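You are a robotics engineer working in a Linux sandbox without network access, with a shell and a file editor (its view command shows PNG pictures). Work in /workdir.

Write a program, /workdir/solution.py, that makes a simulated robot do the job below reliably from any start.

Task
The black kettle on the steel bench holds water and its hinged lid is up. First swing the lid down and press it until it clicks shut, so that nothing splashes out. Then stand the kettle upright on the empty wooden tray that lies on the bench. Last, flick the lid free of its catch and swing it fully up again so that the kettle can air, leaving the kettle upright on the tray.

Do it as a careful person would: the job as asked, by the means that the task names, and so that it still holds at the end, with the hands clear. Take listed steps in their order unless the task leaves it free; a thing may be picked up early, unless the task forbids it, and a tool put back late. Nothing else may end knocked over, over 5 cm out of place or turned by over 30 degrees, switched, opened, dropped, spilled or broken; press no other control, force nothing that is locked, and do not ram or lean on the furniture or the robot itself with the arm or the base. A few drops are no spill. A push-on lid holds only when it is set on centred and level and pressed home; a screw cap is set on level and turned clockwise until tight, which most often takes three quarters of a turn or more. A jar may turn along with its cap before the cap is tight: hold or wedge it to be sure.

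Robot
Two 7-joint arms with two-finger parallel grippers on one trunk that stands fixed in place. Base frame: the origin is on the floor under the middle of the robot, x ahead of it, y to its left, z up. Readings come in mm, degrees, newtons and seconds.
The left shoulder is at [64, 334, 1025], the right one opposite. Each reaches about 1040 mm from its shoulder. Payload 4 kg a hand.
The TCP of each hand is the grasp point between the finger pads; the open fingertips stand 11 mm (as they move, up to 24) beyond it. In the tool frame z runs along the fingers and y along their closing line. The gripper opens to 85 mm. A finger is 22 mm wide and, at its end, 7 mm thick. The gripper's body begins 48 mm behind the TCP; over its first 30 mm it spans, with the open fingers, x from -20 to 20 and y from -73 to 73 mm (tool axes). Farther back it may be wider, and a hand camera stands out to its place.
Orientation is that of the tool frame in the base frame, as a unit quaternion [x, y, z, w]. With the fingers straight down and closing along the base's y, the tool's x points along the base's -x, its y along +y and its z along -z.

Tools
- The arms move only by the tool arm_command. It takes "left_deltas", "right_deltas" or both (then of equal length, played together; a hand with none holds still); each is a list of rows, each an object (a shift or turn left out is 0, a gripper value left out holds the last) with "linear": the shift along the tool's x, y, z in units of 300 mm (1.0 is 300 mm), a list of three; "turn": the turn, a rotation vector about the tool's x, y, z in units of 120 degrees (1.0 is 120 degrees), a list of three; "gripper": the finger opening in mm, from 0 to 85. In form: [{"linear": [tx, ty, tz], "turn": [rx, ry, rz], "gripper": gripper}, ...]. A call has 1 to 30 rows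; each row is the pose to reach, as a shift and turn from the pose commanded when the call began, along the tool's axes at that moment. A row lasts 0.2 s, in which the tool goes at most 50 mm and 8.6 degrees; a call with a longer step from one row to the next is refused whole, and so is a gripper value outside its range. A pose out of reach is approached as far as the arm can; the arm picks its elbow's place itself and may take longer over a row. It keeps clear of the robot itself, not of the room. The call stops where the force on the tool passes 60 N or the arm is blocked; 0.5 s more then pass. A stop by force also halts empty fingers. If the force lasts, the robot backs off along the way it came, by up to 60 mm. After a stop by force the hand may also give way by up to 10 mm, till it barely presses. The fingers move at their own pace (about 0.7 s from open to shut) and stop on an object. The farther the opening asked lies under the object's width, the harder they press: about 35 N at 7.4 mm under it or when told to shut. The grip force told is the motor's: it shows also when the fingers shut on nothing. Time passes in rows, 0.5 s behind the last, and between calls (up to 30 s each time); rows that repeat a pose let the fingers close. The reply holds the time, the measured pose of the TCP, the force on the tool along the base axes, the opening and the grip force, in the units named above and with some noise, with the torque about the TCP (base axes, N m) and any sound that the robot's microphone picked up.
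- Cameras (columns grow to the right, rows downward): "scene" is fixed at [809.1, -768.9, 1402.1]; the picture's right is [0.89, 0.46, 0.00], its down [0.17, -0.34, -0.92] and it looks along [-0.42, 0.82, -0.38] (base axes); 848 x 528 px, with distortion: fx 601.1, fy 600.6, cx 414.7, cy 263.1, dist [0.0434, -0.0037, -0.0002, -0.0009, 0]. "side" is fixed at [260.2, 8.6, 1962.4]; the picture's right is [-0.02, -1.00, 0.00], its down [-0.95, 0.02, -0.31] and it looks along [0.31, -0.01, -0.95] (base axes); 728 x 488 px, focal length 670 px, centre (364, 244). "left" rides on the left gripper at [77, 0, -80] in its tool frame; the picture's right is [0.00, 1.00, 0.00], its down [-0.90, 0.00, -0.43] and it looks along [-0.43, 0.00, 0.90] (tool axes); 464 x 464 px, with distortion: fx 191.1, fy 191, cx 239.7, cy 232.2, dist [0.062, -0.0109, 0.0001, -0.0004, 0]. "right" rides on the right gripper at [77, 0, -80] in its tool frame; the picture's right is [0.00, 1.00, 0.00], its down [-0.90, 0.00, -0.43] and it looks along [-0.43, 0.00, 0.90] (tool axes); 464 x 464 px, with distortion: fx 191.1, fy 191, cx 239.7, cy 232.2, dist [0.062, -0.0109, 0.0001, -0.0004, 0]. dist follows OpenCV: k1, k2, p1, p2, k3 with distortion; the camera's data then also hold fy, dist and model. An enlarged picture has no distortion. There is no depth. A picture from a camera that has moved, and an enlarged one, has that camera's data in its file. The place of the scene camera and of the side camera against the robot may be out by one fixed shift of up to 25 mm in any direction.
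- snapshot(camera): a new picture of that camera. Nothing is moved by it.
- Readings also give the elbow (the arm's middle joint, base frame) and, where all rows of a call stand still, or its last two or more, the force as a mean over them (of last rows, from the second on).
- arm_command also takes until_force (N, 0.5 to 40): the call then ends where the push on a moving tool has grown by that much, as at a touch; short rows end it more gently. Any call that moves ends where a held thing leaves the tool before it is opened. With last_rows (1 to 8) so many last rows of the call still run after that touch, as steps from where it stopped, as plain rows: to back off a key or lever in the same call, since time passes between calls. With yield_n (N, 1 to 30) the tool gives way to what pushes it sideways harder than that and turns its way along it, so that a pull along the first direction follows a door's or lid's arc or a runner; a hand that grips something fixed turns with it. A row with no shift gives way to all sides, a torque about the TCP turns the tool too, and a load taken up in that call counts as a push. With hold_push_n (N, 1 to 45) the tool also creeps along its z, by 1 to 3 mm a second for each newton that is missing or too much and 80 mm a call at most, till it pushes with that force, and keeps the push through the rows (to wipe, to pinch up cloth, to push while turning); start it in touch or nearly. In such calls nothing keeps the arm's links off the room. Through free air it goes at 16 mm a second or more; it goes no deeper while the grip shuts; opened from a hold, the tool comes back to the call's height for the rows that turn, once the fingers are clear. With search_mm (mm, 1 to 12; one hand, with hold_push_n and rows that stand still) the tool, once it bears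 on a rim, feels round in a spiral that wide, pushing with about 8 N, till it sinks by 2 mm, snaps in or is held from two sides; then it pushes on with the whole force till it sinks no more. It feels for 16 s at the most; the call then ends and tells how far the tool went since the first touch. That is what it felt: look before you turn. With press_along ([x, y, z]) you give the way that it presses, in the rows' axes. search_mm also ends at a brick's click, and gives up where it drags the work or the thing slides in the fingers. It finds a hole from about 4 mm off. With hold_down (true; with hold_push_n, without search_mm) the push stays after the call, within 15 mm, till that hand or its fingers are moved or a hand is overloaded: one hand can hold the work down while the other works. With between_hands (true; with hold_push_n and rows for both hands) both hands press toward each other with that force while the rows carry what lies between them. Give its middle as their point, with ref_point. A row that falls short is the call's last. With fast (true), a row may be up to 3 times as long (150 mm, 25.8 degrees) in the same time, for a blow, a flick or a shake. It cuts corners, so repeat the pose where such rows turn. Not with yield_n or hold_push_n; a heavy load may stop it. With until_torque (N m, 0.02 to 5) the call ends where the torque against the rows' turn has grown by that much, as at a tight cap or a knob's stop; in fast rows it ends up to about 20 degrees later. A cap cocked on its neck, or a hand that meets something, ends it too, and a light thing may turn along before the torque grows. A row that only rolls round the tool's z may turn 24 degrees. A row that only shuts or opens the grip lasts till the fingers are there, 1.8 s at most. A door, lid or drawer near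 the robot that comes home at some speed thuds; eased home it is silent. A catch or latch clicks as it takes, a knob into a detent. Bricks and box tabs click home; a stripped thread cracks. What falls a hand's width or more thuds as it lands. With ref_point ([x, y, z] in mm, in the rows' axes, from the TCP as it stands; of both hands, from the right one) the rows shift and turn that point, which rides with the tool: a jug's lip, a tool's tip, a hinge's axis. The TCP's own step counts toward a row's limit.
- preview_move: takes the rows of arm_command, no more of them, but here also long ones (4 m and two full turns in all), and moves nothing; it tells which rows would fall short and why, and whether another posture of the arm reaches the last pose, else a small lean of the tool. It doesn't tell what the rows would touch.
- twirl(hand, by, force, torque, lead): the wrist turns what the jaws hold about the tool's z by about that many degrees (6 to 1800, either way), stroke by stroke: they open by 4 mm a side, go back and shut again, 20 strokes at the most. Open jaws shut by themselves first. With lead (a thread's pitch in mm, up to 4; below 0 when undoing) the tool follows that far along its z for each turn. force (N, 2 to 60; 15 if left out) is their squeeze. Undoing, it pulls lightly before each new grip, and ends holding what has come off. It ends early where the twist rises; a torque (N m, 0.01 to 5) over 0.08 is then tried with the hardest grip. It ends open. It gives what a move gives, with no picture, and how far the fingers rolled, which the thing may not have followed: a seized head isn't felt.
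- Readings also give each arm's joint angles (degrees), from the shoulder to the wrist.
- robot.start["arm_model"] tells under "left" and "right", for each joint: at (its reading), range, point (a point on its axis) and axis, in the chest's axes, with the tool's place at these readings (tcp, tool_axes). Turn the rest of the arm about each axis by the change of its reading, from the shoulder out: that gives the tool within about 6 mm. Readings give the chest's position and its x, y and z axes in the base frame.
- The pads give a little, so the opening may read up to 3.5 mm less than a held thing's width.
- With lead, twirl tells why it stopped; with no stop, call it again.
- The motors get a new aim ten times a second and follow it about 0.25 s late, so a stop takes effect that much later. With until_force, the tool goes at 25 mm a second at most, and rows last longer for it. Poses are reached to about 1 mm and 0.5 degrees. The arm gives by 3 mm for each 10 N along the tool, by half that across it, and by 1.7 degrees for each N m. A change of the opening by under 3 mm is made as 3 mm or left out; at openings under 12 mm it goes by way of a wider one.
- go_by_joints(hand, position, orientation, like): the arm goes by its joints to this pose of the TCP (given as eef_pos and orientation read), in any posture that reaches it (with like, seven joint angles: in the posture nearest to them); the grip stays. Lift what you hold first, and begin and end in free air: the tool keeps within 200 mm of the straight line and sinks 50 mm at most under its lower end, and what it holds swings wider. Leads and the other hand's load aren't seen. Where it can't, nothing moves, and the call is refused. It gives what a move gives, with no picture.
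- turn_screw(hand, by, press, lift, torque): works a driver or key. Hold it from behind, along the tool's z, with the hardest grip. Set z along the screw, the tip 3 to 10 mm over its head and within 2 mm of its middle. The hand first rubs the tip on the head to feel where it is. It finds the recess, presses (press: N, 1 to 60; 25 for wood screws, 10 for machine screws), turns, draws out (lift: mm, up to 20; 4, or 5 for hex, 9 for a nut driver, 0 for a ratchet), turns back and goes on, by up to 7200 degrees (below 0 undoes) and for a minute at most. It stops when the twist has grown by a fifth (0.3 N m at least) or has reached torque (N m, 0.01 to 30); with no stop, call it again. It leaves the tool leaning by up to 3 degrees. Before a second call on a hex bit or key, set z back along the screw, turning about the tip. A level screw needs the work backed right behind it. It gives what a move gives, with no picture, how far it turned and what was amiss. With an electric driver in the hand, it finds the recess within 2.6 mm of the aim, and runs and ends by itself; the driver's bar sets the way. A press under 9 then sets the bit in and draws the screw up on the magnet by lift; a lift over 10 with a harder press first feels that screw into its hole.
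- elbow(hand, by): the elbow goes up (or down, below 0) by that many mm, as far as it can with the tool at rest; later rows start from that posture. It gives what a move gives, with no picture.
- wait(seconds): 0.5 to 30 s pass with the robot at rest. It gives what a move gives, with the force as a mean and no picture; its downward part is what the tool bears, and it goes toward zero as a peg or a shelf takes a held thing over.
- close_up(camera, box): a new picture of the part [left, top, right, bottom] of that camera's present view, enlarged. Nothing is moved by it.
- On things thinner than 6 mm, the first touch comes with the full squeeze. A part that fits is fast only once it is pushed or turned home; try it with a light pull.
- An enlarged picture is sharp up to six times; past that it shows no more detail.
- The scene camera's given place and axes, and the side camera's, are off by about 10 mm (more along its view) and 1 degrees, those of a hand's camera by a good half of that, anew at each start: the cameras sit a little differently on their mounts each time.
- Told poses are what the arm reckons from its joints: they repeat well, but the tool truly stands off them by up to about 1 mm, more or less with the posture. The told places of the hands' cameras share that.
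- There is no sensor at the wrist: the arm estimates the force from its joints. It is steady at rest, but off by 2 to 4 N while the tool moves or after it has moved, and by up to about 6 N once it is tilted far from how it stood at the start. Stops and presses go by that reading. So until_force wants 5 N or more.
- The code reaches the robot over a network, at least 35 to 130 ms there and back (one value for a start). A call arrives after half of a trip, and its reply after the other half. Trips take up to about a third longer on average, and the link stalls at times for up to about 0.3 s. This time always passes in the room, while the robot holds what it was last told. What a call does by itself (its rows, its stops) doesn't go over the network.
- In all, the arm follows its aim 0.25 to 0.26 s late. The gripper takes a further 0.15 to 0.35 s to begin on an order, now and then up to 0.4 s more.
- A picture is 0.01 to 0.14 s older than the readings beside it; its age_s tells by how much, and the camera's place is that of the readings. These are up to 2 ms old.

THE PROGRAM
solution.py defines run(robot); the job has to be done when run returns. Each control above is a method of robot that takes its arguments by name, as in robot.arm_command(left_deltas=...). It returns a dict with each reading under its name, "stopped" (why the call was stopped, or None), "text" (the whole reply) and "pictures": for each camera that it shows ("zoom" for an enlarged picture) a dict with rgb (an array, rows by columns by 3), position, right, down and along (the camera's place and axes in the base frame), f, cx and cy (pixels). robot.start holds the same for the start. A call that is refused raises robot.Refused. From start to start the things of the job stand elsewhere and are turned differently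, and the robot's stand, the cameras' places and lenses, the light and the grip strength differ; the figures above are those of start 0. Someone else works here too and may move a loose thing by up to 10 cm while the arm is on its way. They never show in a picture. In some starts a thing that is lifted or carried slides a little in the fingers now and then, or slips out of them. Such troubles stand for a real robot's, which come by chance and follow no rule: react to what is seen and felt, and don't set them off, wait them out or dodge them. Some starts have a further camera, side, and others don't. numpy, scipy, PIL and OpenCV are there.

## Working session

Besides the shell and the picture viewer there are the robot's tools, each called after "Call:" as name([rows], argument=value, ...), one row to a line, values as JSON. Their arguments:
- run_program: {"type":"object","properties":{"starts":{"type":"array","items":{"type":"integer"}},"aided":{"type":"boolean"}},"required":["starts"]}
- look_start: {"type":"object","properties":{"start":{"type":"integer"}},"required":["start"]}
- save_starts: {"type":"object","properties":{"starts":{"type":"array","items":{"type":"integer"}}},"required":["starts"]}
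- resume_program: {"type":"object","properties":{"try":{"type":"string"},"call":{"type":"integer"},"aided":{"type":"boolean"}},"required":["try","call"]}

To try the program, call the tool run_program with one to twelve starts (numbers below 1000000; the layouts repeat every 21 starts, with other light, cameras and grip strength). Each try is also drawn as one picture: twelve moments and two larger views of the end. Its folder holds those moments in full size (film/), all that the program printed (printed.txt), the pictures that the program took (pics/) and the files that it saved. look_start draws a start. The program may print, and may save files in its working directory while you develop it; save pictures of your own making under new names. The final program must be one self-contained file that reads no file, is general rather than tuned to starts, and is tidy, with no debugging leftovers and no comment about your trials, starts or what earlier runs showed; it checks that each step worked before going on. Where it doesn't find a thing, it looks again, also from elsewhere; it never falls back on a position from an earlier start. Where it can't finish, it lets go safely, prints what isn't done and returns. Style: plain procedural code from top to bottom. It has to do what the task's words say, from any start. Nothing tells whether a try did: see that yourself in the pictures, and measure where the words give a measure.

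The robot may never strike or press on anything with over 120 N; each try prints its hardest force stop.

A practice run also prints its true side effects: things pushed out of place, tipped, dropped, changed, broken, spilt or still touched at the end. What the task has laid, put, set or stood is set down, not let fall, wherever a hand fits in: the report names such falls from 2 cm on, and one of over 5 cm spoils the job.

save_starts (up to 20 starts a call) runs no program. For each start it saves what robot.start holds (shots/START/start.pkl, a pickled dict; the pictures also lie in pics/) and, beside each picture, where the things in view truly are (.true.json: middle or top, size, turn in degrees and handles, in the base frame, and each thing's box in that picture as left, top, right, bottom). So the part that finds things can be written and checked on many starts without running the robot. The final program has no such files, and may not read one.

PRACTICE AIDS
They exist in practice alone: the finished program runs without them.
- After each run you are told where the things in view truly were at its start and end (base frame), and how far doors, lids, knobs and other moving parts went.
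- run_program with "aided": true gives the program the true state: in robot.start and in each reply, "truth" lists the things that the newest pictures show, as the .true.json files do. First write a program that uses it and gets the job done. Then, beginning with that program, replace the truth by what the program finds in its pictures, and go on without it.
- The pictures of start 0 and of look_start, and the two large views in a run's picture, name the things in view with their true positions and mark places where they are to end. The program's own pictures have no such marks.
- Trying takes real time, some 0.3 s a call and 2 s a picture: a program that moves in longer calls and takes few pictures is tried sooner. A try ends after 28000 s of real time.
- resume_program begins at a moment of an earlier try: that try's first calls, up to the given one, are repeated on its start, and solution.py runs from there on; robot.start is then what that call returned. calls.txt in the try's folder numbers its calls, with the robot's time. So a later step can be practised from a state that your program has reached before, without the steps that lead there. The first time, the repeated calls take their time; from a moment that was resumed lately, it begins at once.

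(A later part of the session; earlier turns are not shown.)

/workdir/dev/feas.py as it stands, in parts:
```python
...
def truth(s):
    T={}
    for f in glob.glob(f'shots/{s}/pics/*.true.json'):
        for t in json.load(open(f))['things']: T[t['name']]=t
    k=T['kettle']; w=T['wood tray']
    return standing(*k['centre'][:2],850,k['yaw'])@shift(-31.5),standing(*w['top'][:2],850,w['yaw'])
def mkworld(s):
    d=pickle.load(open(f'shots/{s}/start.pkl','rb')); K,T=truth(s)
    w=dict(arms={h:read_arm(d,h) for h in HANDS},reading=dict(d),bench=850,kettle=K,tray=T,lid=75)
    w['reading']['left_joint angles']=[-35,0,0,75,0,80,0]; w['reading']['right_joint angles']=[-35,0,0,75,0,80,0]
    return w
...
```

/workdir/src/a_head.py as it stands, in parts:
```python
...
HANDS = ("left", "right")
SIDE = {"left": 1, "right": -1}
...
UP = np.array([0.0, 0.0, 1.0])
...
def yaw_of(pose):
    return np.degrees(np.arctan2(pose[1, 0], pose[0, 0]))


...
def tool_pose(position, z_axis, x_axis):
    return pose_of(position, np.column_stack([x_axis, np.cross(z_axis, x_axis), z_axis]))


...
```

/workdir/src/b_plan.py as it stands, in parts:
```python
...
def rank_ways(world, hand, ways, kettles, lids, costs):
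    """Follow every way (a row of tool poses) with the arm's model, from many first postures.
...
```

```bash
cd /workdir; cat src/b_plan.py
```

```text
# ---------------------------------------------------------------- reach and clearance

# Balls (x, y, z, radius) in the tool frame that cover the hand behind its fingers.
HAND_BALLS = np.array([[0, 42, -58, 22], [0, -42, -58, 22], [0, 0, -80, 34], [0, 0, -125, 48], [0, 0, -185, 48],
                       [0, 0, -245, 50], [77, 0, -85, 25], [58, 28, -170, 28], [58, -28, -170, 28]], float)


def read_arm(start, hand):
    model = start["arm_model"][hand]
    chest = pose_of(start["chest position"], np.array(start["chest axes"], float).T)
    axes = np.array(model["axis"], float) @ chest[:3, :3].T
    return {"at": np.radians(model["at"]), "limits": np.radians(model["range"]),
            "axes": axes / np.linalg.norm(axes, axis=1, keepdims=True),
            "points": applied(chest, np.array(model["point"], float)),
            "tool": chest @ pose_of(model["tcp"], np.array(model["tool_axes"]).T)}


def forward(arm, joints):
    """Tool poses, joint axes and joint places for many postures (radians) at once."""
    count = len(joints)
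    rotation, offset = np.tile(np.eye(3), (count, 1, 1)), np.zeros((count, 3))
    axes, places = np.empty((count, 7, 3)), np.empty((count, 7, 3))
    for i, (axis, point) in enumerate(zip(arm["axes"], arm["points"])):
        axes[:, i], places[:, i] = rotation @ axis, rotation @ point + offset
        cross = np.cross(np.eye(3), axis)
        angle = (joints[:, i] - arm["at"][i])[:, None, None]
        rotation = rotation @ (np.eye(3) + np.sin(angle) * cross + (1 - np.cos(angle)) * (cross @ cross))
        offset = places[:, i] - rotation @ point
    chain = np.tile(np.eye(4), (count, 1, 1))
    chain[:, :3, :3], chain[:, :3, 3] = rotation, offset
    return chain @ arm["tool"], axes, places


def inverse(arm, joints, goals, rounds):
    """Postures near the given ones that reach the goals, and whether they do."""
    low, high = arm["limits"].T
    for left in range(rounds, -1, -1):
        tool, axes, places = forward(arm, joints)
        spin = Rotation.from_matrix(goals[:, :3, :3] @ tool[:, :3, :3].transpose(0, 2, 1)).as_rotvec()
        error = np.hstack([(goals[:, :3, 3] - tool[:, :3, 3]) / 300, spin])
        if left == 0:
            return joints, np.linalg.norm(error, axis=1) < 0.01
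        rates = np.concatenate([np.cross(axes, tool[:, None, :3, 3] - places) / 300, axes], axis=2)
        jacobian = rates.transpose(0, 2, 1)
        inward = -0.12 * (left > 2) * ((2 * joints - low - high) / (high - low))[..., None] ** 7
        wanted = np.linalg.solve(jacobian @ rates + 0.001 * np.eye(6), error[..., None] - jacobian @ inward)
        step = (inward + rates @ wanted)[..., 0]
        joints = np.clip(joints + step / np.maximum(1, np.abs(step).max(axis=1, keepdims=True) / 0.5), low, high)


def arm_balls(arm, joints):
    """Middles (posture, ball, xyz) and radii of balls that cover the arm."""
    tool, _, places = forward(arm, joints)
    shoulder, elbow, wrist = places[:, 1], places[:, 3], places[:, 5]
    links = [shoulder + (elbow - shoulder) * t for t in (0.5, 0.75)] + \
            [elbow + (wrist - elbow) * t for t in (0, 0.25, 0.5, 0.75, 1)]
    hand = HAND_BALLS[:, :3] @ tool[:, :3, :3].transpose(0, 2, 1) + tool[:, None, :3, 3]
    return np.concatenate([hand, np.stack(links, axis=1)], axis=1), np.r_[HAND_BALLS[:, 3], [58.0] * len(links)]


def to_drum(points, radius, bottom, top):
    outward = np.hypot(points[..., 0], points[..., 1]) - radius
    upward = np.maximum(bottom - points[..., 2], points[..., 2] - top)
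    return np.hypot(np.maximum(outward, 0), np.maximum(upward, 0)) + np.minimum(np.maximum(outward, upward), 0)


def to_kettle(points, kettles, lid):
    """Distance from points (posture, ball, xyz) to the kettle, which has a pose for each posture."""
    local = (points - kettles[:, None, :3, 3]) @ kettles[:, :3, :3]
    body = to_drum(local, np.interp(local[..., 2], [0, 196], [79, 60]), 0, 200)
    spout = np.linalg.norm(local - [-66, 0, 182], axis=-1) - 20
    handle = np.linalg.norm(local - np.clip(local, [60, 0, 40], [HANDLE_REACH, 0, 181]), axis=-1) - 12
    cover = to_drum(applied(np.linalg.inv(lid_frame(lid)), local) + [HINGE[0], 0, 0], 59, -8, 8)
    return np.min([body, spout, handle, cover], axis=0)


def to_room(world, hand, points, radii):
    """The least gap that each posture leaves to the bench, the things at its back and the robot."""
    x, y, z = np.moveaxis(points, -1, 0)
    bench = np.where(x < 220, z - world["bench"] - 55, z - world["bench"] - TRAY_RIM)
    clutter = np.maximum(850 - x, z - world["bench"] - np.interp(x, [880, 1000], [120, 330]))
    clutter += np.interp(y, [-500, -400, -200, -100], [0, 90, 90, 0])
    pole = np.hypot(x, y) - 50
    column = np.where(z < 1080, np.hypot(x - 60, np.abs(y) - 330) - 55, 500)
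    others, sizes = arm_balls(world["arms"][OTHER[hand]], joints_of(world, OTHER[hand])[None])
    other = (np.linalg.norm(points[:, :, None] - others[0], axis=-1) - sizes).min(axis=2) - 20
    return (np.min([bench, clutter, pole, column, other], axis=0) - radii).min(axis=1)


def joints_of(world, hand):
    return np.radians(world["reading"][hand + "_joint angles"])


def seed_postures(world, hand, goals):
    """Elbow-up postures of several kinds from which to look for each goal."""
    arm = world["arms"][hand]
    way = (goals @ [0, 0, -300, 1])[:, :3] - arm["points"][1]
    heading = np.degrees(np.arctan2(way[:, 1], way[:, 0])) * np.sign(arm["axes"][0, 2])
    seeds = [np.tile(joints_of(world, hand), (len(goals), 1))]
    for swing in (-45, 0, 45):
        for bend, roll, spin in ((60, 0, 90), (60, 0, -90), (-50, 0, 90), (-50, 0, -90), (60, 100, 0), (60, -100, 0)):
            seed = np.tile([swing, 25.0, swing, 90, roll, bend, spin], (len(goals), 1))
            seed[:, 0] += heading
            seeds.append(np.radians(seed))
    return np.concatenate(seeds), np.tile(np.arange(len(goals)), len(seeds))


def rank_ways(world, hand, ways, kettles, lids, costs):
    """Follow every way (a row of tool poses) with the arm's model, from many first postures.

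    kettles and lids tell how the kettle stands at each pose. The ways that the arm can follow
    with room to spare come back as (cost, hand, number of the way, first posture), best first.
    """
    arm = world["arms"][hand]
    low, high = arm["limits"].T
    ways = np.asarray(ways)
    kettles = np.broadcast_to(kettles, ways.shape)
    stretch = np.linalg.norm((ways @ [0, 0, -309, 1])[..., :3] - arm["points"][1], axis=2)
    usable = np.flatnonzero((stretch.max(axis=1) < 730) & (stretch.min(axis=1) > 245))
    if not len(usable):
        return []
    _, firsts, kinds = np.unique(np.round(ways[usable, 0], 2), axis=0, return_index=True, return_inverse=True)
    seeds, kind = seed_postures(world, hand, ways[usable[firsts], 0])
    seeds, reached = inverse(arm, seeds, ways[usable[firsts[kind]], 0], 22)
    seeds, kind = seeds[reached], kind[reached]
    _, distinct = np.unique(np.column_stack([kind, np.round(seeds / 0.6)]), axis=0, return_index=True)
    seed, way = np.nonzero(kind[distinct, None] == kinds.ravel())
    first, way = seeds[distinct][seed], usable[way]
    joints = first
    cost = np.asarray(costs, float)[way] + 2.5 * np.abs(first - joints_of(world, hand)).max(axis=1)
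    worst = np.zeros(len(way))
    for step, lid in enumerate(lids):
        if not len(way):
            return []
        before = joints
        joints, reached = inverse(arm, before, ways[way, step], 5 if step else 0)
        points, radii = arm_balls(arm, joints)
        room = to_room(world, hand, points, radii)
        gaps = to_kettle(points, kettles[way, step], lid) - radii
        margin = np.degrees(np.minimum(joints - low, high - joints).min(axis=1))
        elbow = points[:, len(HAND_BALLS) + 2, 2] - world["bench"]
        swing = np.abs(joints - before).max(axis=1)
        worst = np.maximum(worst, np.maximum(0, 18 - margin) + 0.1 * np.maximum(0, 50 - room)
                           + 0.06 * np.maximum(0, 380 - elbow) + 10 * np.maximum(0, swing - 0.6))
        good = (reached & (margin > 2) & (room > 5) & (elbow > 200) & (swing < 1.5)
                & (gaps[:, 2:].min(axis=1) > 5) & (gaps[:, :2].min(axis=1) > -6))
        joints, first, way, cost, worst = joints[good], first[good], way[good], cost[good], worst[good]
    return [(cost[i] + worst[i], hand, way[i], first[i]) for i in np.argsort(cost + worst)]


# ---------------------------------------------------------------- grips and ways

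def knob_grip(azimuth, elevation):
    """Tool pose in the lid's frame that pinches the knob, with the fingertips just off the lid."""
    back = direction(azimuth, elevation)
    height = 13.5 + 10 * back[2] + 11 * np.hypot(back[0], back[1])
    return tool_pose([-KNOB_REACH, 0, height] + 13 * back, -back, direction(azimuth, elevation + 90))


def handle_grip(side, pitch, slant):
    """Tool pose in the kettle's frame with one finger through the handle's loop.

    The jaws are rolled: the inner finger lies high, under the top bar, the outer one lower,
    so that the pads' edges bear the kettle's torque and the top bar hooks on should it slide.
    """
    azimuth = side * (90 + slant)
    outward, upward = direction(azimuth - side * 90), direction(azimuth, 90 - pitch)
    roll = np.radians(HANDLE_ROLL)
    ahead = direction(azimuth, -pitch)
    position = [HANDLE_REACH, 0, 126 - 0.4 * pitch] - 2 * ahead
    return tool_pose(position, ahead, outward * np.sin(roll) + upward * np.cos(roll))


def free_height(world):
    """The height from which on the hand may travel over the kettle."""
    return world["kettle"][2, 3] + (400 if world["lid"] > 20 else 330)


def knob_way(world, grip, start, end):
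    """Tool poses and lid angles: from high up to the knob, along the lid's arc, and away."""
    angles = list(np.linspace(start, end, 6))
    arc = [world["kettle"] @ lid_frame(angle) @ grip for angle in angles]
    before, after = arc[0] @ shift(z=-90), arc[-1] @ shift(z=-70)
    top = world["kettle"][2, 3]
    high = [raised(before, top + (400 if start else 330)), raised(after, top + (400 if end else 330))]
    way = [high[0], *between(high[0], before, 2), *arc, after, *between(after, high[1], 2)]
    return way, [start] * 3 + angles + [end] * 3


def carry_track(start, goal, spin):
    """Kettle poses, lifted, from start to goal; the track bows away from the back of the bench."""
    track = []
    for t in np.linspace(0, 1, 8):
        x, y = start[:2, 3] + (goal[:2] - start[:2, 3]) * t
        x -= max(0.0, x - 620) * min(1.0, 1.5 * np.sin(np.pi * t))
        track.append(standing(x, y, start[2, 3] + CARRY_HEIGHT, yaw_of(start) + spin * t))
    return track


def carry_way(world, grip, goal, spin):
    """Tool poses and kettle poses: from high up to the handle, over to the goal, down, and away."""
    kettle = world["kettle"]
    track = [kettle, *carry_track(kettle, goal, spin), standing(*goal, yaw_of(kettle) + spin)]
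    before, after = kettle @ grip @ shift(z=-90), track[-1] @ grip @ shift(z=-65)
    high = [raised(pose, free_height(world)) for pose in (before, after)]
    way = [high[0], *between(high[0], before, 2), *(pose @ grip for pose in track), after,
           *between(after, high[1], 2)]
    return way, [kettle] * 3 + track + [track[-1]] * 3


def plan_lid(world, end):
    """Choices (cost, hand, posture, grip) for swinging the lid by its knob, best first."""
    kinds = [(azimuth, elevation) for azimuth in range(0, 360, 15) for elevation in (10, 20, 32, 48, 65, 90, 115)]
    grips = [knob_grip(*kind) for kind in kinds]
    ways = [knob_way(world, grip, world["lid"], end) for grip in grips]
    costs = [0.03 * abs(elevation - 60) + 0.2 * max(0, 30 - elevation) for _, elevation in kinds]
    found = [choice for hand in HANDS
             for choice in rank_ways(world, hand, [way for way, _ in ways], world["kettle"], ways[0][1], costs)]
    return [(cost, hand, posture, grips[i]) for cost, hand, i, posture in sorted(found, key=lambda c: c[0])]


def plan_carry(world, goal):
    """Choices (cost, hand, posture, grip, spin) for carrying the kettle to the goal, best first."""
    kinds = [(side, pitch, slant, spin) for side in (1, -1) for pitch in (0, 12, 24) for slant in (-12, 0, 12)
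             for spin in range(-140, 141, 20)]
    grips = [handle_grip(*kind[:3]) for kind in kinds]
    ways, kettles = zip(*(carry_way(world, grip, goal, kind[3]) for grip, kind in zip(grips, kinds)))
    costs = [0.4 * pitch + 0.6 * abs(slant) + 0.03 * abs(spin) for _, pitch, slant, spin in kinds]
    found = [choice for hand in HANDS
             for choice in rank_ways(world, hand, ways, np.array(kettles), [0] * len(ways[0]), costs)]
    return [(cost, hand, posture, grips[i], kinds[i][3]) for cost, hand, i, posture in sorted(found, key=lambda c: c[0])]
```

```bash
cd /workdir; cat dev/base.py; cat dev/shapefit.py; cat dev/feas.py
```

```text
import numpy as np, pickle
from scipy.spatial.transform import Rotation as Rot
np.set_printoptions(precision=1,suppress=True,linewidth=200)
S={}
UP=np.array([0,0,1.])
def unit(v): v=np.asarray(v,float); return v/np.linalg.norm(v)
def rot(axis,deg): return Rot.from_rotvec(unit(axis)*np.radians(deg)).as_matrix()
def hdir(deg): return np.array([np.cos(np.radians(deg)),np.sin(np.radians(deg)),0])
def frame(z,y):
    z=unit(z); y=unit(y-z*(np.asarray(y)@z)); return np.column_stack([np.cross(y,z),y,z])
def init(robot):
    S['robot']=robot; S['last']=robot.start; S['truth']={}; upd(robot.start); S['cmd']={h:pose(h) for h in ('left','right')}
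def upd(r):
    if 'left_eef_pos' in r: S['last']=r
    ex=[x for x in r['text'].split('\n') if not x.startswith(('left_','right_','chest','t:','right joints','left joints','taken')) and 'times;' not in x]
    if ex: print('   >>',r.get('t'),[x[:110] for x in ex])
    for t in r.get('truth',[]) or []: S['truth'][t['name']]=t
    return r
def pose(h):
    r=S['last']; return np.array(r[h+'_eef_pos'],float),Rot.from_quat(r[h+'_orientation']).as_matrix()
def rows_for(p0,R0,poses,grip=None):
    rows=[]
    for p,R in poses:
        row={'linear':(R0.T@(p-p0)/300).tolist(),'turn':(Rot.from_matrix(R0.T@R).as_rotvec()/np.radians(120)).tolist()}
        if grip is not None: row['gripper']=float(grip)
        rows.append(row)
    return rows
def dense(p0,R0,way,mm,deg):
    out=[]
    for p,R in way:
        rv=Rot.from_matrix(R0.T@R).as_rotvec()
        n=max(1,int(np.ceil(max(np.linalg.norm(p-p0)/mm,np.degrees(np.linalg.norm(rv))/deg))))
        for i in range(1,n+1): out.append((p0+(p-p0)*i/n,R0@Rot.from_rotvec(rv*i/n).as_matrix()))
        p0,R0=p,R
    return out
def go(h,way,grip=None,mm=40,deg=7.5,**kw):
    p0,R0=S['cmd'][h]; ps=dense(p0,R0,way,mm,deg)
    while ps:
        ch,ps=ps[:20],ps[20:]
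        r=upd(S['robot'].arm_command(**{h+'_deltas':rows_for(p0,R0,ch,grip)},**kw))
        p0,R0=ch[-1]; S['cmd'][h]=(p0,R0)
        if r['stopped']: S['cmd'][h]=pose(h); break
    return r
def grip(h,g):
    return upd(S['robot'].arm_command(**{h+'_deltas':[{'gripper':float(g)}]}))
def joints(h,p,R,like=None):
    kw={} if like is None else {'like':[float(a) for a in like]}
    S['cmd'][h]=(np.array(p),R)
    return upd(S['robot'].go_by_joints(hand=h,position=[float(a) for a in p],orientation=Rot.from_matrix(R).as_quat().tolist(),**kw))
def show(tag,h,snap=None):
    r=S['last']
    if snap: upd(S['robot'].snapshot(camera=snap))
    k=S['truth'].get('kettle',{}); l=S['truth'].get('kettle lid',{})
    extra=[x for x in r['text'].split('\n') if not x.startswith(('left_','right_','chest','t:'))]
    print(tag,'t',r['t'],'p',r[h+'_eef_pos'],'F',r[h+'_ft_force'],'M',r[h+'_moment'],'gap',r[h+'_finger_gap'],r[h+'_grip_force'],'stop',bool(r['stopped']),'| K',k.get('centre'),k.get('yaw'),'tilt',k.get('tilt'),k.get('foot_top_z'),'lid',l.get('now'))
def kettle():
    k=S['truth']['kettle']; l=S['truth']['kettle lid']; u=hdir(k['yaw'])
    c=np.array(k['centre'])-31.5*u; c[2]=k['foot_top_z'][0]
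    return c,u
def lidpt(c,u,ang,r,h):
    a=np.radians(ang); return c+62*u+199*UP+r*(-u*np.cos(a)+UP*np.sin(a))+h*(u*np.sin(a)+UP*np.cos(a))
import numpy as np, cv2, pickle, sys
from scipy.spatial.transform import Rotation as Rot
from scipy.optimize import least_squares
P0=dict(r0=78,zb=12,r1=60,zt=194,rf=77,rm=70,sx=-78,sz=150,sw=26,hr=12,hy=12,hx=125,hz1=180,hz0=40,hc=30,hc0=28,lr=59,lc=62,lf=104,lz0=-3,lz1=2,lz2=10,kx=75,kr=12,kz0=18,kz1=28,sr=122,swz=22,px=62,pz=199)
def ring(r,z,n=72,c=(0,0)):
    a=np.arange(n)*2*np.pi/n; return np.column_stack([c[0]+r*np.cos(a),c[1]+r*np.sin(a),np.full(n,float(z))])
def parts(g,lid):
    g=type('o',(),g); out=[]
    out.append(np.vstack([ring(g.rf,0),ring(g.r0,g.zb),ring(g.rm,100),ring(g.r1,g.zt)]))
    rs=g.r0+(g.r1-g.r0)*(g.sz-g.zb)/(g.zt-g.zb)
    out.append(np.array([[g.sx,3,g.zt],[g.sx,-3,g.zt],[g.sx+3,8,g.zt],[g.sx+3,-8,g.zt],[-55,g.sw,g.zt],[-55,-g.sw,g.zt],[-rs,0,g.sz]]))
    a=np.radians(np.linspace(0,90,6)); b=np.arange(24)*2*np.pi/24
    path=[(60,g.hz1,0,1)]+[(g.hx-g.hc+g.hc*np.sin(t),g.hz1-g.hc+g.hc*np.cos(t),np.sin(t),np.cos(t)) for t in a]+[(g.hx-g.hc0+g.hc0*np.cos(t),g.hz0+g.hc0-g.hc0*np.sin(t),np.cos(t),-np.sin(t)) for t in a]+[(70,g.hz0,0,-1)]
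    rings=[np.column_stack([x+g.hr*nx*np.cos(b),g.hy*np.sin(b),z+g.hr*nz*np.cos(b)]) for x,z,nx,nz in path]
    out+=[np.vstack(p) for p in zip(rings,rings[1:])]
    L=np.vstack([ring(g.lr,g.lz0),ring(g.lr,g.lz1),ring(g.lr*0.5,g.lz2)]); L[:,0]=np.maximum(L[:,0]-g.lc,-g.lf)
    K=np.vstack([ring(g.kr-3,g.kz0,24),ring(g.kr,g.kz0+3,24),ring(g.kr,g.kz1-3,24),ring(g.kr-4,g.kz1,24)])-[g.kx,0,0]
    St=np.vstack([ring(6,0,12),ring(6,g.kz0,12)])-[g.kx,0,0]
    M=Rot.from_euler('y',lid,degrees=True).as_matrix()
    out+=[p@M.T+[g.px,0,g.pz] for p in (L,K,St)]
    M=Rot.from_euler('z',-60,degrees=True).as_matrix()
    out.append(np.array([[x,y,z] for x in (g.sr-24,g.sr) for y in (-11,11) for z in (g.swz-4,g.swz+2)])@M.T)
    out.append(np.array([[x,y,z] for x in (70,g.sr-20) for y in (-4,4) for z in (g.swz-4,g.swz)])@M.T)
    return out
def proj(cam,X):
    d=(X-cam['o'])@cam['M']; return d[:,:2]/d[:,2:]*cam['f']+cam['c']
def camof(p,corr):
    M=np.column_stack([p['right'],p['down'],p['along']]); u,_,vt=np.linalg.svd(M); M=u@vt
    return dict(o=p['position']+M@corr[:3],M=M@Rot.from_rotvec(np.radians(corr[3:])).as_matrix(),f=p['f'],c=np.array([p['cx'],p['cy']]))
def place(X,k): return X@Rot.from_euler('z',k[3],degrees=True).as_matrix().T+k[:3]
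def outline(cam,ps,k,shape,step=4):
    mask=np.zeros(shape,np.uint8); out=[]; off=0
    for X in ps:
        uv=proj(cam,place(X,k)); i=cv2.convexHull(uv.astype(np.float32),returnPoints=False)[:,0]; j=np.roll(i,-1)
        cv2.fillConvexPoly(mask,np.round(uv[i]*16).astype(np.int32),1,shift=4)
        d=uv[j]-uv[i]; l=np.linalg.norm(d,axis=1)+1e-9; cum=np.r_[0,np.cumsum(l)]; s=np.arange(step/2,cum[-1],step); e=np.searchsorted(cum,s)-1; t=(s-cum[e])/l[e]
        n=d[e][:,::-1]*[1,-1]/l[e,None]
        out.append(np.column_stack([i[e]+off,j[e]+off,t,uv[i[e]]+t[:,None]*d[e],n])); off+=len(X)
    o=np.vstack(out); q=np.round(o[:,3:5]+2.5*o[:,5:7]).astype(int)
    ok=(q>5).all(1)&(q<np.array(shape[::-1])-6).all(1); o=o[ok]; q=q[ok]
    return o[mask[q[:,1],q[:,0]]==0]
def edges(I,o,reach):
    s=np.arange(-reach-1,reach+1.01,0.5); pts=(o[:,None,3:5]+s[None,:,None]*o[:,None,5:7]).astype(np.float32)
    v=cv2.remap(I,pts[...,0],pts[...,1],cv2.INTER_LINEAR,borderMode=cv2.BORDER_REPLICATE)
    g=(v[:,2:]-v[:,:-2]); s=s[1:-1]; gw=g*np.exp(-0.5*(s/reach)**2); b=np.clip(gw.argmax(1),1,len(s)-2); r=np.arange(len(b))
    den=g[r,b-1]-2*g[r,b]+g[r,b+1]; d=s[b]+0.5*np.clip(0.5*(g[r,b-1]-g[r,b+1])/np.minimum(den,-1e-6),-1,1)
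    return d,g[r,b]
if __name__=='__main__':
    pics=pickle.load(open('runs/008_start4/pics.pkl','rb'))
    u=np.array([np.cos(np.radians(-104)),np.sin(np.radians(-104))]); k=np.r_[np.array([619,-177])-31.5*u,850,-104]; print(k)
    names=[n for n in P0 if n not in('px','pz')]; x=np.r_[k,np.zeros(7),[P0[n] for n in names]]; x0=x.copy()
    G=lambda x:{**P0,**dict(zip(names,x[11:]))}
    Is=[cv2.GaussianBlur(p['rgb'].astype(np.float32).mean(2),(0,0),0.9) for p in pics]
    for it,reach in enumerate([16,12,8,6,4,4,3,3,3]):
        obs=[]
        for p,I in zip(pics,Is):
            lid=74.9 if p['tag']=='open' else 0
            o=outline(camof(p,x[4:10]),parts(G(x),lid),x[:4],I.shape); d,g=edges(I,o,reach); ok=g>1.5
            obs.append((p,lid,o[ok],o[ok,3:5]+d[ok,None]*o[ok,5:7]))
        def res(x):
            r=[]; XX={l:place(np.vstack(parts(G(x),l)),x[:4]) for l in (0,74.9)}
            for p,lid,o,t in obs:
                X=XX[lid]; Y=X[o[:,0].astype(int)]*(1-o[:,2:3])+X[o[:,1].astype(int)]*o[:,2:3]
                r.append(((proj(camof(p,x[4:10]),Y)-t)*o[:,5:7]).sum(1)+x[10])
            w=np.r_[0.01,0.01,5,0.01,[0.1]*3,[1]*3,10,np.full(len(names),10 if it<2 else 0.2)]
            return np.r_[np.concatenate(r),(x-x0)*w]
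        s=least_squares(res,x,loss='cauchy',f_scale=reach/5,max_nfev=10); x=s.x; print(it,np.round(x[:11],2).tolist(),np.median(np.abs(s.fun)))
    print({n:round(float(v),1) for n,v in G(x).items()})
    ims=[]
    for p in pics:
        lid=74.9 if p['tag']=='open' else 0
        im=cv2.resize((255*(p['rgb']/255)**0.6).astype(np.uint8),None,fx=1.3,fy=1.3)
        for q in outline(camof(p,x[4:10]),parts(G(x),lid),x[:4],(464,464))[:,3:5]: im[int((q[1]+.5)*1.3),int((q[0]+.5)*1.3)]=(255,0,0)
        ims.append(im)
    cv2.imwrite('pics/z.png',np.vstack([np.hstack([ims[i] for i in r]) for r in ([0,1,3],[4,7,8])])[...,::-1])
import pickle,json,glob,time,sys
exec(open('src/a_head.py').read()+open('src/b_plan.py').read())
np.set_printoptions(precision=0,suppress=True,linewidth=200)
def truth(s):
    T={}
    for f in glob.glob(f'shots/{s}/pics/*.true.json'):
        for t in json.load(open(f))['things']: T[t['name']]=t
    k=T['kettle']; w=T['wood tray']
    return standing(*k['centre'][:2],850,k['yaw'])@shift(-31.5),standing(*w['top'][:2],850,w['yaw'])
def mkworld(s):
    d=pickle.load(open(f'shots/{s}/start.pkl','rb')); K,T=truth(s)
    w=dict(arms={h:read_arm(d,h) for h in HANDS},reading=dict(d),bench=850,kettle=K,tray=T,lid=75)
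    w['reading']['left_joint angles']=[-35,0,0,75,0,80,0]; w['reading']['right_joint angles']=[-35,0,0,75,0,80,0]
    return w
if __name__=='__main__':
  for s in range(21):
    w=mkworld(s); t=time.time()
    if s==0: print([forward(w['arms'][h],joints_of(w,h)[None])[0][0,:3] for h in HANDS])
    a=plan_lid(w,0); t1=time.time(); w['lid']=0
    goal=w['tray'][:3,3]+6*UP
    b=plan_carry(w,goal); t2=time.time()
    out=f'{s} yaw {yaw_of(w["kettle"]):.0f} lid {len(a)} '+(f'{a[0][0]:.1f} {a[0][1]}' if a else '')+f' | carry {len(b)} '
    if b:
        g=b[0][3]; out+=f'{b[0][0]:.1f} {b[0][1]} pitch {np.degrees(np.arcsin(-g[2,2])):.0f} az {np.degrees(np.arctan2(g[1,2],g[0,2])):.0f} spin {b[0][4]} {np.degrees(b[0][2])}'
        w['kettle']=standing(*goal,yaw_of(w['kettle'])+b[0][4]); c=plan_lid(w,81.5); out+=f' | open {len(c)} '+(f'{c[0][0]:.1f} {c[0][1]}' if c else '')
    print(out,f'{t1-t:.1f}s {t2-t1:.1f}s',flush=True)
```

```bash
cd /workdir; cat dev/e3.py dev/e4.py; cat runs/009_start16/printed.txt | cut -c1-260 | tail -40; cat runs/009_start16/calls.txt | head -60 | cut -c1-200
```

```text
def loopgrip(c,u,side,gam,psi,dl,top=146):
    v=np.cross(UP,u); zh=rot(UP,dl)@(side*v); n=rot(UP,dl)@u
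    g,b=np.radians(gam),np.radians(psi)
    z=zh*np.cos(g)-UP*np.sin(g); w=zh*np.sin(g)+UP*np.cos(g)
    x=n*np.sin(b)+w*np.cos(b); R=np.column_stack([x,np.cross(z,x),z])
    gap=(25+22*np.sin(b))/np.cos(b); L=gap*np.sin(b)+22*np.cos(b)
    return c+125*u+(top-L/2/np.cos(g))*UP-2*z,R,gap
def run(robot):
    init(robot); h='right'; S['arm']={k:load_arm(robot.start,k) for k in ('left','right')}
    p,R=pose('left'); go('left',[(np.array([330,450,1260.]),R)])
    c,u=kettle(); v=np.cross(UP,u)
    R=frame([0.5,0,-1],[0,1,0]); z=R[:,2]
    p=lidpt(c,u,75,74,70)-20*z; go(h,[(p+100*UP,R),(p,R)],grip=0)
    go(h,[(lidpt(c,u,75,74,20)-22*z,R)],mm=10); show('shut',h,'scene'); go(h,[(p+130*UP,R)],grip=85)
    first=True
    for gam,psi,top in [(0,40,146),(20,35,140),(30,30,135),(20,20,140),(40,20,130),(10,45,144)]:
        c,u=kettle(); g,R,gap=loopgrip(c,u,1,gam,psi,0,top); z=R[:,2]
        if first:
            q,sc=best_q(h,g-80*z+150*UP,R); print(q,sc); joints(h,g-80*z+150*UP,R,q); first=False
        go(h,[(g-80*z,R)],grip=min(85,gap+18)); go(h,[(g,R)],mm=15);upd(robot.wait(seconds=0.5)); show(f'--at {gam} {psi} {gap:.0f}',h,'scene')
        grip(h,0); upd(robot.wait(seconds=0.5)); show('gripped',h,'scene')
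        go(h,[(g+60*UP,R)],mm=8); upd(robot.wait(seconds=0.5));show('lifted',h,'scene')
        print('tool tilt',np.degrees(Rot.from_matrix(pose(h)[1]@R.T).as_rotvec()),pose(h)[0]-g)
        upd(robot.close_up(camera='scene',box=[150,200,500,528])); upd(robot.snapshot(camera='right'))
        go(h,[(g+60*UP+np.array([0,80,0]),R),(g+60*UP,R)],mm=20); upd(robot.wait(seconds=5)); show('waited',h,'scene')
        go(h,[(g,R)],mm=8); grip(h,min(85,gap+18)); show('down',h,'scene')
        go(h,[(g-80*z,R)])
def look(h,cen,half,tag):
    p,R=pose(h); cam=p+R@np.array([77,0,-80.]); d=R.T@(cen-cam)
    w=d@[-0.43,0,0.903]; u=239.7+191*d[1]/w; v=232.2+191*(d@[-0.903,0,-0.43])/w; r=half*191/w
    out=upd(S['robot'].close_up(camera=h,box=[max(0,int(u-r)),max(0,int(v-r)),min(464,int(u+r)),min(464,int(v+r))]))
    pic=dict(out['pictures']['zoom']); pic.update(hand=h,pose=(p,R),truth=dict(S['truth']),tag=tag)
    S['pics'].append(pic); print(pic['rgb'].shape,pic['f'],pic['cx'],pic['cy'])
def view(h,cen,az,el,D,flip):
    z=-(hdir(az)*np.cos(np.radians(el))+UP*np.sin(np.radians(el)))
    R=frame(z,np.cross(UP,hdir(az))*(1 if flip else -1)); p=cen-z*D-R@np.array([77,0,-80.])
    q,sc=best_q(h,p,R)
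    if sc<-20: print('skip',az,el,sc); return False
    try: joints(h,p,R,q)
    except S['robot'].Refused as e: print('refused',az,el,e); return False
    upd(S['robot'].wait(seconds=0.5))
    print(az,el,'plan',q,'got',S['last'][h+'_joint angles']); return True
def run(robot):
    init(robot); h='right'; S['arm']={k:load_arm(robot.start,k) for k in ('left','right')}; S['pics']=[]
    c,u=kettle(); v=np.cross(UP,u)
    p,R=pose('left'); go('left',[(np.array([250,520,1300.]),R)])
    views=[(180,45,0),(130,45,1),(-130,40,1),(-90,40,1),(-100,65,0),(180,80,1),(110,60,0),(-120,25,1),(-70,25,1)]
    for az,el,flip in views:
        if view(h,c+150*UP,az,el,400,flip): look(h,c+150*UP,210,'open')
    view(h,c+150*UP,180,60,400,0)
    R=frame([0.3,0,-1],[0,1,0]); z=R[:,2]
    p=lidpt(c,u,75,74,70)-20*z; go(h,[(p+100*UP,R),(p,R)],grip=0)
    go(h,[(lidpt(c,u,75,74,20)-22*z,R)],mm=10); show('shut',h,'scene'); go(h,[(p+130*UP,R)],grip=85)
    for az,el,flip in views:
        if view(h,c+120*UP,az,el,380,flip): look(h,c+120*UP,170,'shut')
    pickle.dump(S['pics'],open('pics.pkl','wb'))
   >> 9.5 ['heard: click']
shut t 9.5 p [687.1, -352.4, 1145.0] F [3.9, 0.1, -0.4] M [0.16, 0.55, 0.09] gap 0.0 16.8 stop False | K [694.0, -322.0, 948.0] -84.0 tilt 0 [850.0, 1046.0] lid -0.0
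   >> 12.2 ['right hand out of reach, approached as far as the arm can: row 4 (row 4: joint 7 at its end (1 is at the shoul']
[-58.   29.9 -41.7 133.6  28.7 -60.8 -33.5] 3.795402566124494
--at 0 40 51 t 29.4 p [702.2, -415.2, 971.6] F [5.0, 3.1, -1.5] M [0.42, -0.07, -0.27] gap 69.3 0.1 stop False | K [694.0, -322.0, 948.0] -84.0 tilt 0 [850.0, 1046.0] lid -0.0
gripped t 32.3 p [701.9, -415.1, 971.8] F [7.5, 1.9, 2.2] M [-0.22, -0.06, -0.18] gap 49.6 19.9 stop False | K [695.0, -324.0, 948.0] -83.0 tilt 1 [849.0, 1048.0] lid -0.0
lifted t 36.5 p [701.8, -415.4, 1030.6] F [6.7, 3.7, -14.9] M [-1.05, 0.15, -0.36] gap 49.6 19.6 stop False | K [695.0, -323.0, 1009.0] -84.0 tilt 2 [907.0, 1110.0] lid -0.0
tool tilt [-0.   0.2  0.2] [ 0.  -0.2 59.4]
waited t 45.0 p [701.6, -415.3, 1030.4] F [6.5, 2.3, -13.5] M [-1.07, 0.26, -0.29] gap 50.0 18.9 stop False | K [694.0, -323.0, 1008.0] -83.0 tilt 2 [907.0, 1110.0] lid -0.0
down t 49.5 p [701.4, -414.9, 970.9] F [7.5, 4.3, 0.7] M [0.44, 0.28, -0.41] gap 69.3 0.0 stop False | K [695.0, -323.0, 948.0] -84.0 tilt 0 [850.0, 1046.0] lid -0.0
--at 20 35 46 t 55.0 p [702.7, -416.2, 967.3] F [4.9, 1.8, 0.3] M [0.26, 0.45, -0.09] gap 64.5 0.0 stop False | K [695.0, -323.0, 948.0] -84.0 tilt 0 [850.0, 1046.0] lid -0.0
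gripped t 58.1 p [702.6, -416.3, 967.1] F [5.3, 4.3, 1.1] M [-0.55, 0.11, -0.3] gap 44.3 19.3 stop False | K [695.0, -324.0, 948.0] -83.0 tilt 1 [849.0, 1048.0] lid -0.0
lifted t 61.7 p [703.0, -417.8, 1026.3] F [6.4, 0.7, -14.8] M [-1.33, 0.24, -0.16] gap 45.6 20.9 stop False | K [695.0, -325.0, 1007.0] -84.0 tilt 1 [907.0, 1107.0] lid -0.0
tool tilt [-0.1  0.2 -0.1] [ 0.1 -1.6 59.2]
waited t 70.7 p [703.2, -415.8, 1026.9] F [5.3, 1.3, -15.8] M [-1.36, -0.1, -0.06] gap 45.6 21.1 stop False | K [696.0, -324.0, 1008.0] -84.0 tilt 1 [908.0, 1107.0] lid -0.0
down t 75.9 p [702.1, -416.3, 966.6] F [5.1, 3.0, 0.0] M [0.42, 0.5, -0.32] gap 64.0 0.1 stop False | K [696.0, -324.0, 948.0] -83.0 tilt 0 [850.0, 1046.0] lid -0.0
--at 30 30 42 t 81.6 p [705.1, -417.2, 962.4] F [5.0, 2.7, 2.5] M [-0.07, 0.68, -0.12] gap 60.1 0.1 stop False | K [696.0, -324.0, 948.0] -83.0 tilt 0 [850.0, 1046.0] lid -0.0
gripped t 84.8 p [705.8, -417.2, 963.2] F [4.9, 2.4, 0.0] M [-0.72, 0.23, 0.0] gap 40.3 19.3 stop False | K [696.0, -325.0, 948.0] -83.0 tilt 0 [849.0, 1047.0] lid -0.0
lifted t 89.1 p [705.1, -415.9, 1023.3] F [6.0, 1.8, -13.9] M [-1.45, 0.51, -0.11] gap 42.8 20.8 stop False | K [695.0, -324.0, 1005.0] -83.0 tilt 1 [904.0, 1106.0] lid -0.0
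tool tilt [-0.2 -0.  -0.3] [-0.6  1.1 60.3]
waited t 98.0 p [705.8, -416.6, 1022.4] F [4.8, 1.4, -14.4] M [-1.53, 0.28, -0.02] gap 43.7 20.4 stop False | K [696.0, -325.0, 1003.0] -83.0 tilt 2 [901.0, 1105.0] lid -0.0
down t 103.2 p [705.8, -418.0, 966.8] F [4.1, 1.3, -0.2] M [0.21, 0.35, -0.15] gap 59.2 0.1 stop False | K [699.0, -325.0, 948.0] -83.0 tilt 0 [850.0, 1046.0] lid -0.0
--at 20 20 35 t 109.6 p [708.6, -418.1, 973.5] F [6.5, 0.4, 1.0] M [0.17, 0.62, 0.04] gap 52.5 0.1 stop False | K [699.0, -325.0, 948.0] -83.0 tilt 0 [850.0, 1046.0] lid -0.0
gripped t 112.5 p [708.8, -417.1, 974.0] F [4.3, 4.7, 2.3] M [-0.3, 0.57, -0.25] gap 33.6 20.3 stop False | K [698.0, -326.0, 948.0] -82.0 tilt 0 [850.0, 1046.0] lid -0.0
lifted t 116.9 p [708.6, -417.6, 1034.0] F [6.7, 1.6, -14.8] M [-1.07, 0.3, -0.19] gap 42.0 20.5 stop False | K [699.0, -333.0, 988.0] -84.0 tilt 10 [870.0, 1106.0] lid -0.0
tool tilt [-0.  -0.   0.1] [ 0.1  0.4 60.6]
waited t 125.3 p [708.3, -418.6, 1034.1] F [6.8, 2.3, -15.1] M [-1.21, 0.41, -0.08] gap 42.8 20.5 stop False | K [699.0, -335.0, 987.0] -84.0 tilt 11 [868.0, 1106.0] lid -0.0
down t 130.5 p [708.9, -419.1, 980.8] F [5.0, 2.8, 1.6] M [0.18, 0.72, -0.24] gap 52.7 0.1 stop False | K [702.0, -327.0, 948.0] -84.0 tilt 0 [850.0, 1046.0] lid -0.0
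--at 40 20 35 t 137.0 p [709.8, -419.7, 959.9] F [6.5, 1.8, -0.5] M [0.08, 0.75, -0.08] gap 52.7 0.1 stop False | K [702.0, -327.0, 948.0] -84.0 tilt 0 [850.0, 1046.0] lid -0.0
gripped t 139.9 p [710.9, -419.9, 960.4] F [4.7, 3.2, -0.4] M [-0.57, 0.55, -0.11] gap 34.4 20.2 stop False | K [702.0, -327.0, 948.0] -84.0 tilt 0 [850.0, 1046.0] lid -0.0
lifted t 144.3 p [710.1, -421.6, 1021.1] F [3.9, 0.7, -14.6] M [-1.38, 0.38, 0.04] gap 41.6 20.9 stop False | K [702.0, -332.0, 994.0] -85.0 tilt 8 [878.0, 1110.0] lid -0.0
tool tilt [-0.3 -0.   0.2] [-0.1 -1.5 61. ]
waited t 153.5 p [709.9, -420.0, 1019.7] F [4.6, 0.9, -12.1] M [-1.18, 0.72, 0.14] gap 43.3 20.5 stop False | K [702.0, -331.0, 990.0] -85.0 tilt 10 [871.0, 1108.0] lid -0.0
down t 158.8 p [710.5, -422.1, 968.1] F [7.1, 1.1, 1.4] M [0.16, 0.8, 0.04] gap 52.7 0.1 stop False | K [708.0, -330.0, 948.0] -87.0 tilt 0 [850.0, 1046.0] lid -0.0
--at 10 45 57 t 165.8 p [711.2, -423.8, 965.4] F [6.9, 2.8, 1.5] M [0.2, 0.52, -0.35] gap 76.0 0.1 stop False | K [708.0, -330.0, 948.0] -87.0 tilt 0 [850.0, 1046.0] lid -0.0
gripped t 169.7 p [711.2, -423.8, 966.0] F [5.5, 0.4, 1.8] M [-0.7, 0.47, -0.25] gap 54.8 20.3 stop False | K [708.0, -331.0, 949.0] -86.0 tilt 1 [849.0, 1048.0] lid -0.0
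lifted t 173.9 p [711.2, -423.5, 1025.7] F [6.7, 3.2, -15.9] M [-1.32, 0.29, -0.49] gap 54.8 20.3 stop False | K [710.0, -331.0, 1011.0] -87.0 tilt 3 [908.0, 1114.0] lid -0.0
tool tilt [-0.2  0.   0.1] [ 0.3 -0.  59.8]
waited t 182.3 p [711.0, -423.0, 1025.2] F [6.2, 1.5, -14.7] M [-1.13, 0.36, -0.26] gap 54.8 20.1 stop False | K [709.0, -330.0, 1011.0] -86.0 tilt 3 [908.0, 1114.0] lid -0.0
down t 186.8 p [710.3, -423.5, 965.6] F [7.1, 4.0, 0.5] M [0.38, 0.44, -0.49] gap 75.6 0.1 stop False | K [710.0, -330.0, 948.0] -86.0 tilt 0 [850.0, 1046.0] lid -0.0
1 4.3 s arm_command
2 7.9 s arm_command
3 9.5 s arm_command
4 9.6 s snapshot
5 12.2 s arm_command
6 25.0 s go_by_joints
7 26.4 s arm_command
8 28.2 s arm_command
9 29.4 s wait
10 29.5 s snapshot
11 31.2 s arm_command
12 32.3 s wait
13 32.4 s snapshot
14 35.4 s arm_command
15 36.5 s wait
16 36.7 s snapshot
17 36.8 s close_up
18 37.0 s snapshot
19 39.4 s arm_command
20 45.0 s wait
21 45.1 s snapshot
22 47.5 s arm_command
23 49.5 s arm_command
24 49.6 s snapshot
25 50.6 s arm_command
26 51.9 s arm_command
27 53.9 s arm_command
28 55.0 s wait
29 55.1 s snapshot
30 57.0 s arm_command
31 58.1 s wait
32 58.3 s snapshot
33 60.6 s arm_command
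34 61.7 s wait
35 61.8 s snapshot
36 62.0 s close_up
37 62.1 s snapshot
38 65.1 s arm_command
39 70.7 s wait
40 70.8 s snapshot
41 73.8 s arm_command
42 75.9 s arm_command
43 76.0 s snapshot
44 77.1 s arm_command
45 78.6 s arm_command
46 80.4 s arm_command
47 81.6 s wait
48 81.7 s snapshot
49 83.7 s arm_command
50 84.8 s wait
51 84.9 s snapshot
52 87.9 s arm_command
53 89.1 s wait
54 89.2 s snapshot
55 89.3 s close_up
56 89.4 s snapshot
57 92.4 s arm_command
58 98.0 s wait
59 98.2 s snapshot
60 100.7 s arm_command
```

View /workdir/start0/pics/000_scene.png

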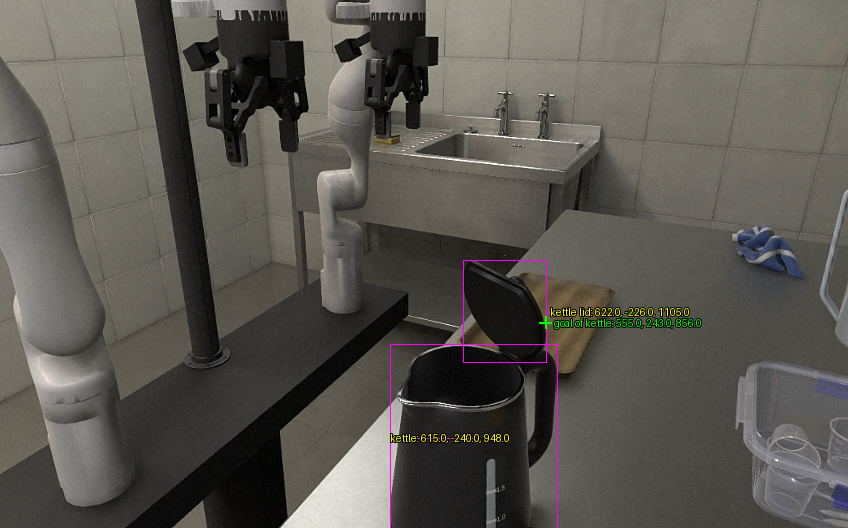

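View /workdir/start0/pics/000_right.png

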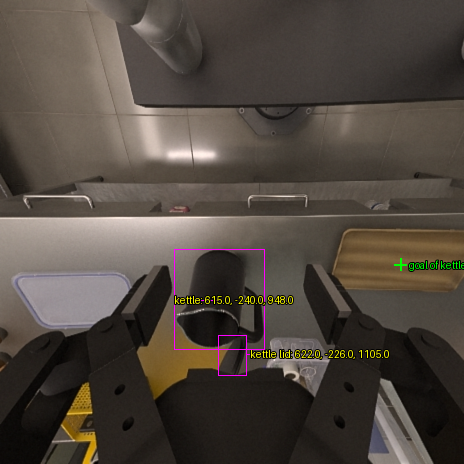

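```bash
cd /workdir; cat > dev/t1.py <<'E'
exec(open('dev/feas.py').read().split("if __name__")[0])
for s in list(range(0,40,3)):
    d=pickle.load(open(f'shots/{s}/start.pkl','rb')); K,T=truth(s)
    print(s,d['left_eef_pos'],d['right_eef_pos'],d['chest position'],K[:2,3],round(yaw_of(K)),T[:2,3],round(yaw_of(T)))
print(d['arm_model']['left']['range'])
w=mkworld(0)
for h in HANDS:
  for pos,tg in (((400,520,1330),(620,200,900)),((380,500,1300),(620,200,900)),((420,560,1300),(620,200,900))):
    pos=np.array(pos)*[1,SIDE[h],1]; tg=np.array(tg)*[1,SIDE[h],1]
    z=(tg-pos)/np.linalg.norm(tg-pos); x=UP-z*z[2]; x/=np.linalg.norm(x)
    for sg in (1,-1):
        P=tool_pose(pos,z,sg*x)
        r=rank_ways(w,h,[[P]],w['kettle'],[75],[0])
        print(h,pos,sg,[(round(c[0],1),np.degrees(c[3]).round().tolist()) for c in r[:2]])
E
python3 dev/t1.py
```

```text
0 [376.1, 15.1, 1238.2] [314.4, -206.1, 1237.7] [-0.2, 0.0, 1024.8] [ 600. -268.] 61 [555. 243.] 88
3 [363.8, 96.6, 1237.8] [306.2, -218.2, 1237.6] [-0.1, 0.0, 1024.9] [ 623. -147.] -143 [536.  80.] -179
6 [362.3, 99.9, 1237.9] [323.3, -193.1, 1237.4] [-0.1, 0.1, 1024.8] [ 573. -113.] -39 [524. 306.] -17
9 [367.9, 78.7, 1237.8] [318.0, -200.8, 1237.8] [-0.0, -0.2, 1024.9] [ 593. -149.] -34 [678. 358.] -77
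12 [373.5, 335.0, 1128.9] [284.3, -360.7, 1237.6] [0.0, 0.1, 1024.9] [ 500. -367.] 94 [693. 292.] -173
15 [368.2, 79.4, 1237.7] [313.9, -206.7, 1237.7] [0.0, 0.0, 1024.8] [ 609. -150.] 177 [656. 236.] -90
18 [376.2, 1.5, 1237.6] [337.8, -312.3, 1238.1] [0.1, 0.0, 1024.8] [ 750. -258.] -129 [561. 162.] -100
21 [374.0, 36.0, 1237.8] [335.5, -314.4, 1237.8] [-0.1, 0.0, 1025.0] [ 600. -268.] 61 [555. 243.] 88
24 [373.3, 46.3, 1237.4] [294.8, -233.3, 1237.8] [0.2, -0.0, 1025.0] [ 623. -147.] -143 [536.  80.] -179
27 [369.8, 69.5, 1237.9] [310.7, -212.2, 1237.6] [-0.0, 0.2, 1024.9] [ 573. -113.] -39 [524. 306.] -17
30 [354.7, 126.0, 1238.0] [324.5, -190.7, 1237.5] [0.1, -0.0, 1024.8] [ 593. -149.] -34 [678. 358.] -77
33 [373.6, 335.1, 1129.1] [290.4, -356.9, 1237.9] [-0.1, 0.1, 1024.7] [ 500. -367.] 94 [693. 292.] -173
36 [366.7, 85.3, 1237.8] [336.1, -169.1, 1238.2] [-0.2, -0.1, 1024.8] [ 609. -150.] 177 [656. 236.] -90
39 [375.6, 18.5, 1238.1] [267.0, -265.4, 1261.4] [0.0, -0.0, 1024.9] [ 750. -258.] -129 [561. 162.] -100
[[-175.0, 175.0], [-126.0, 126.0], [-175.0, 175.0], [2.0, 145.0], [-175.0, 175.0], [-117.0, 117.0], [-175.0, 175.0]]
left [ 400  520 1330] 1 [(np.float64(18.0), [-87.0, 33.0, -81.0, 43.0, -6.0, 113.0, 65.0]), (np.float64(18.7), [-85.0, 29.0, -67.0, 43.0, -16.0, 115.0, 70.0])]
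left [ 400  520 1330] -1 [(np.float64(19.7), [88.0, -33.0, 93.0, 46.0, -5.0, 113.0, -116.0]), (np.float64(20.5), [-85.0, 29.0, -67.0, 43.0, -16.0, 115.0, -109.0])]
left [ 380  500 1300] 1 [(np.float64(6.4), [73.0, -39.0, 71.0, 64.0, 3.0, 101.0, 55.0]), (np.float64(9.8), [-102.0, 22.0, -70.0, 61.0, -24.0, 105.0, 78.0])]
left [ 380  500 1300] -1 [(np.float64(6.9), [72.0, -37.0, 74.0, 64.0, -1.0, 101.0, -122.0]), (np.float64(7.5), [69.0, -31.0, 84.0, 64.0, -10.0, 102.0, -114.0])]
left [ 420  560 1300] 1 []
left [ 420  560 1300] -1 []
right [ 400 -520 1330] 1 [(np.float64(18.0), [-86.0, 33.0, -81.0, 43.0, -6.0, 113.0, 65.0]), (np.float64(18.7), [-85.0, 29.0, -68.0, 43.0, -16.0, 115.0, 70.0])]
right [ 400 -520 1330] -1 [(np.float64(19.8), [88.0, -33.0, 93.0, 46.0, -5.0, 113.0, -116.0]), (np.float64(20.5), [-85.0, 29.0, -67.0, 43.0, -16.0, 115.0, -109.0])]
right [ 380 -500 1300] 1 [(np.float64(6.4), [73.0, -39.0, 71.0, 64.0, 3.0, 101.0, 55.0]), (np.float64(9.8), [-102.0, 22.0, -70.0, 61.0, -24.0, 105.0, 78.0])]
right [ 380 -500 1300] -1 [(np.float64(7.0), [72.0, -37.0, 74.0, 64.0, -1.0, 101.0, -122.0]), (np.float64(7.6), [70.0, -31.0, 84.0, 64.0, -10.0, 102.0, -114.0])]
right [ 420 -560 1300] 1 []
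right [ 420 -560 1300] -1 []
```

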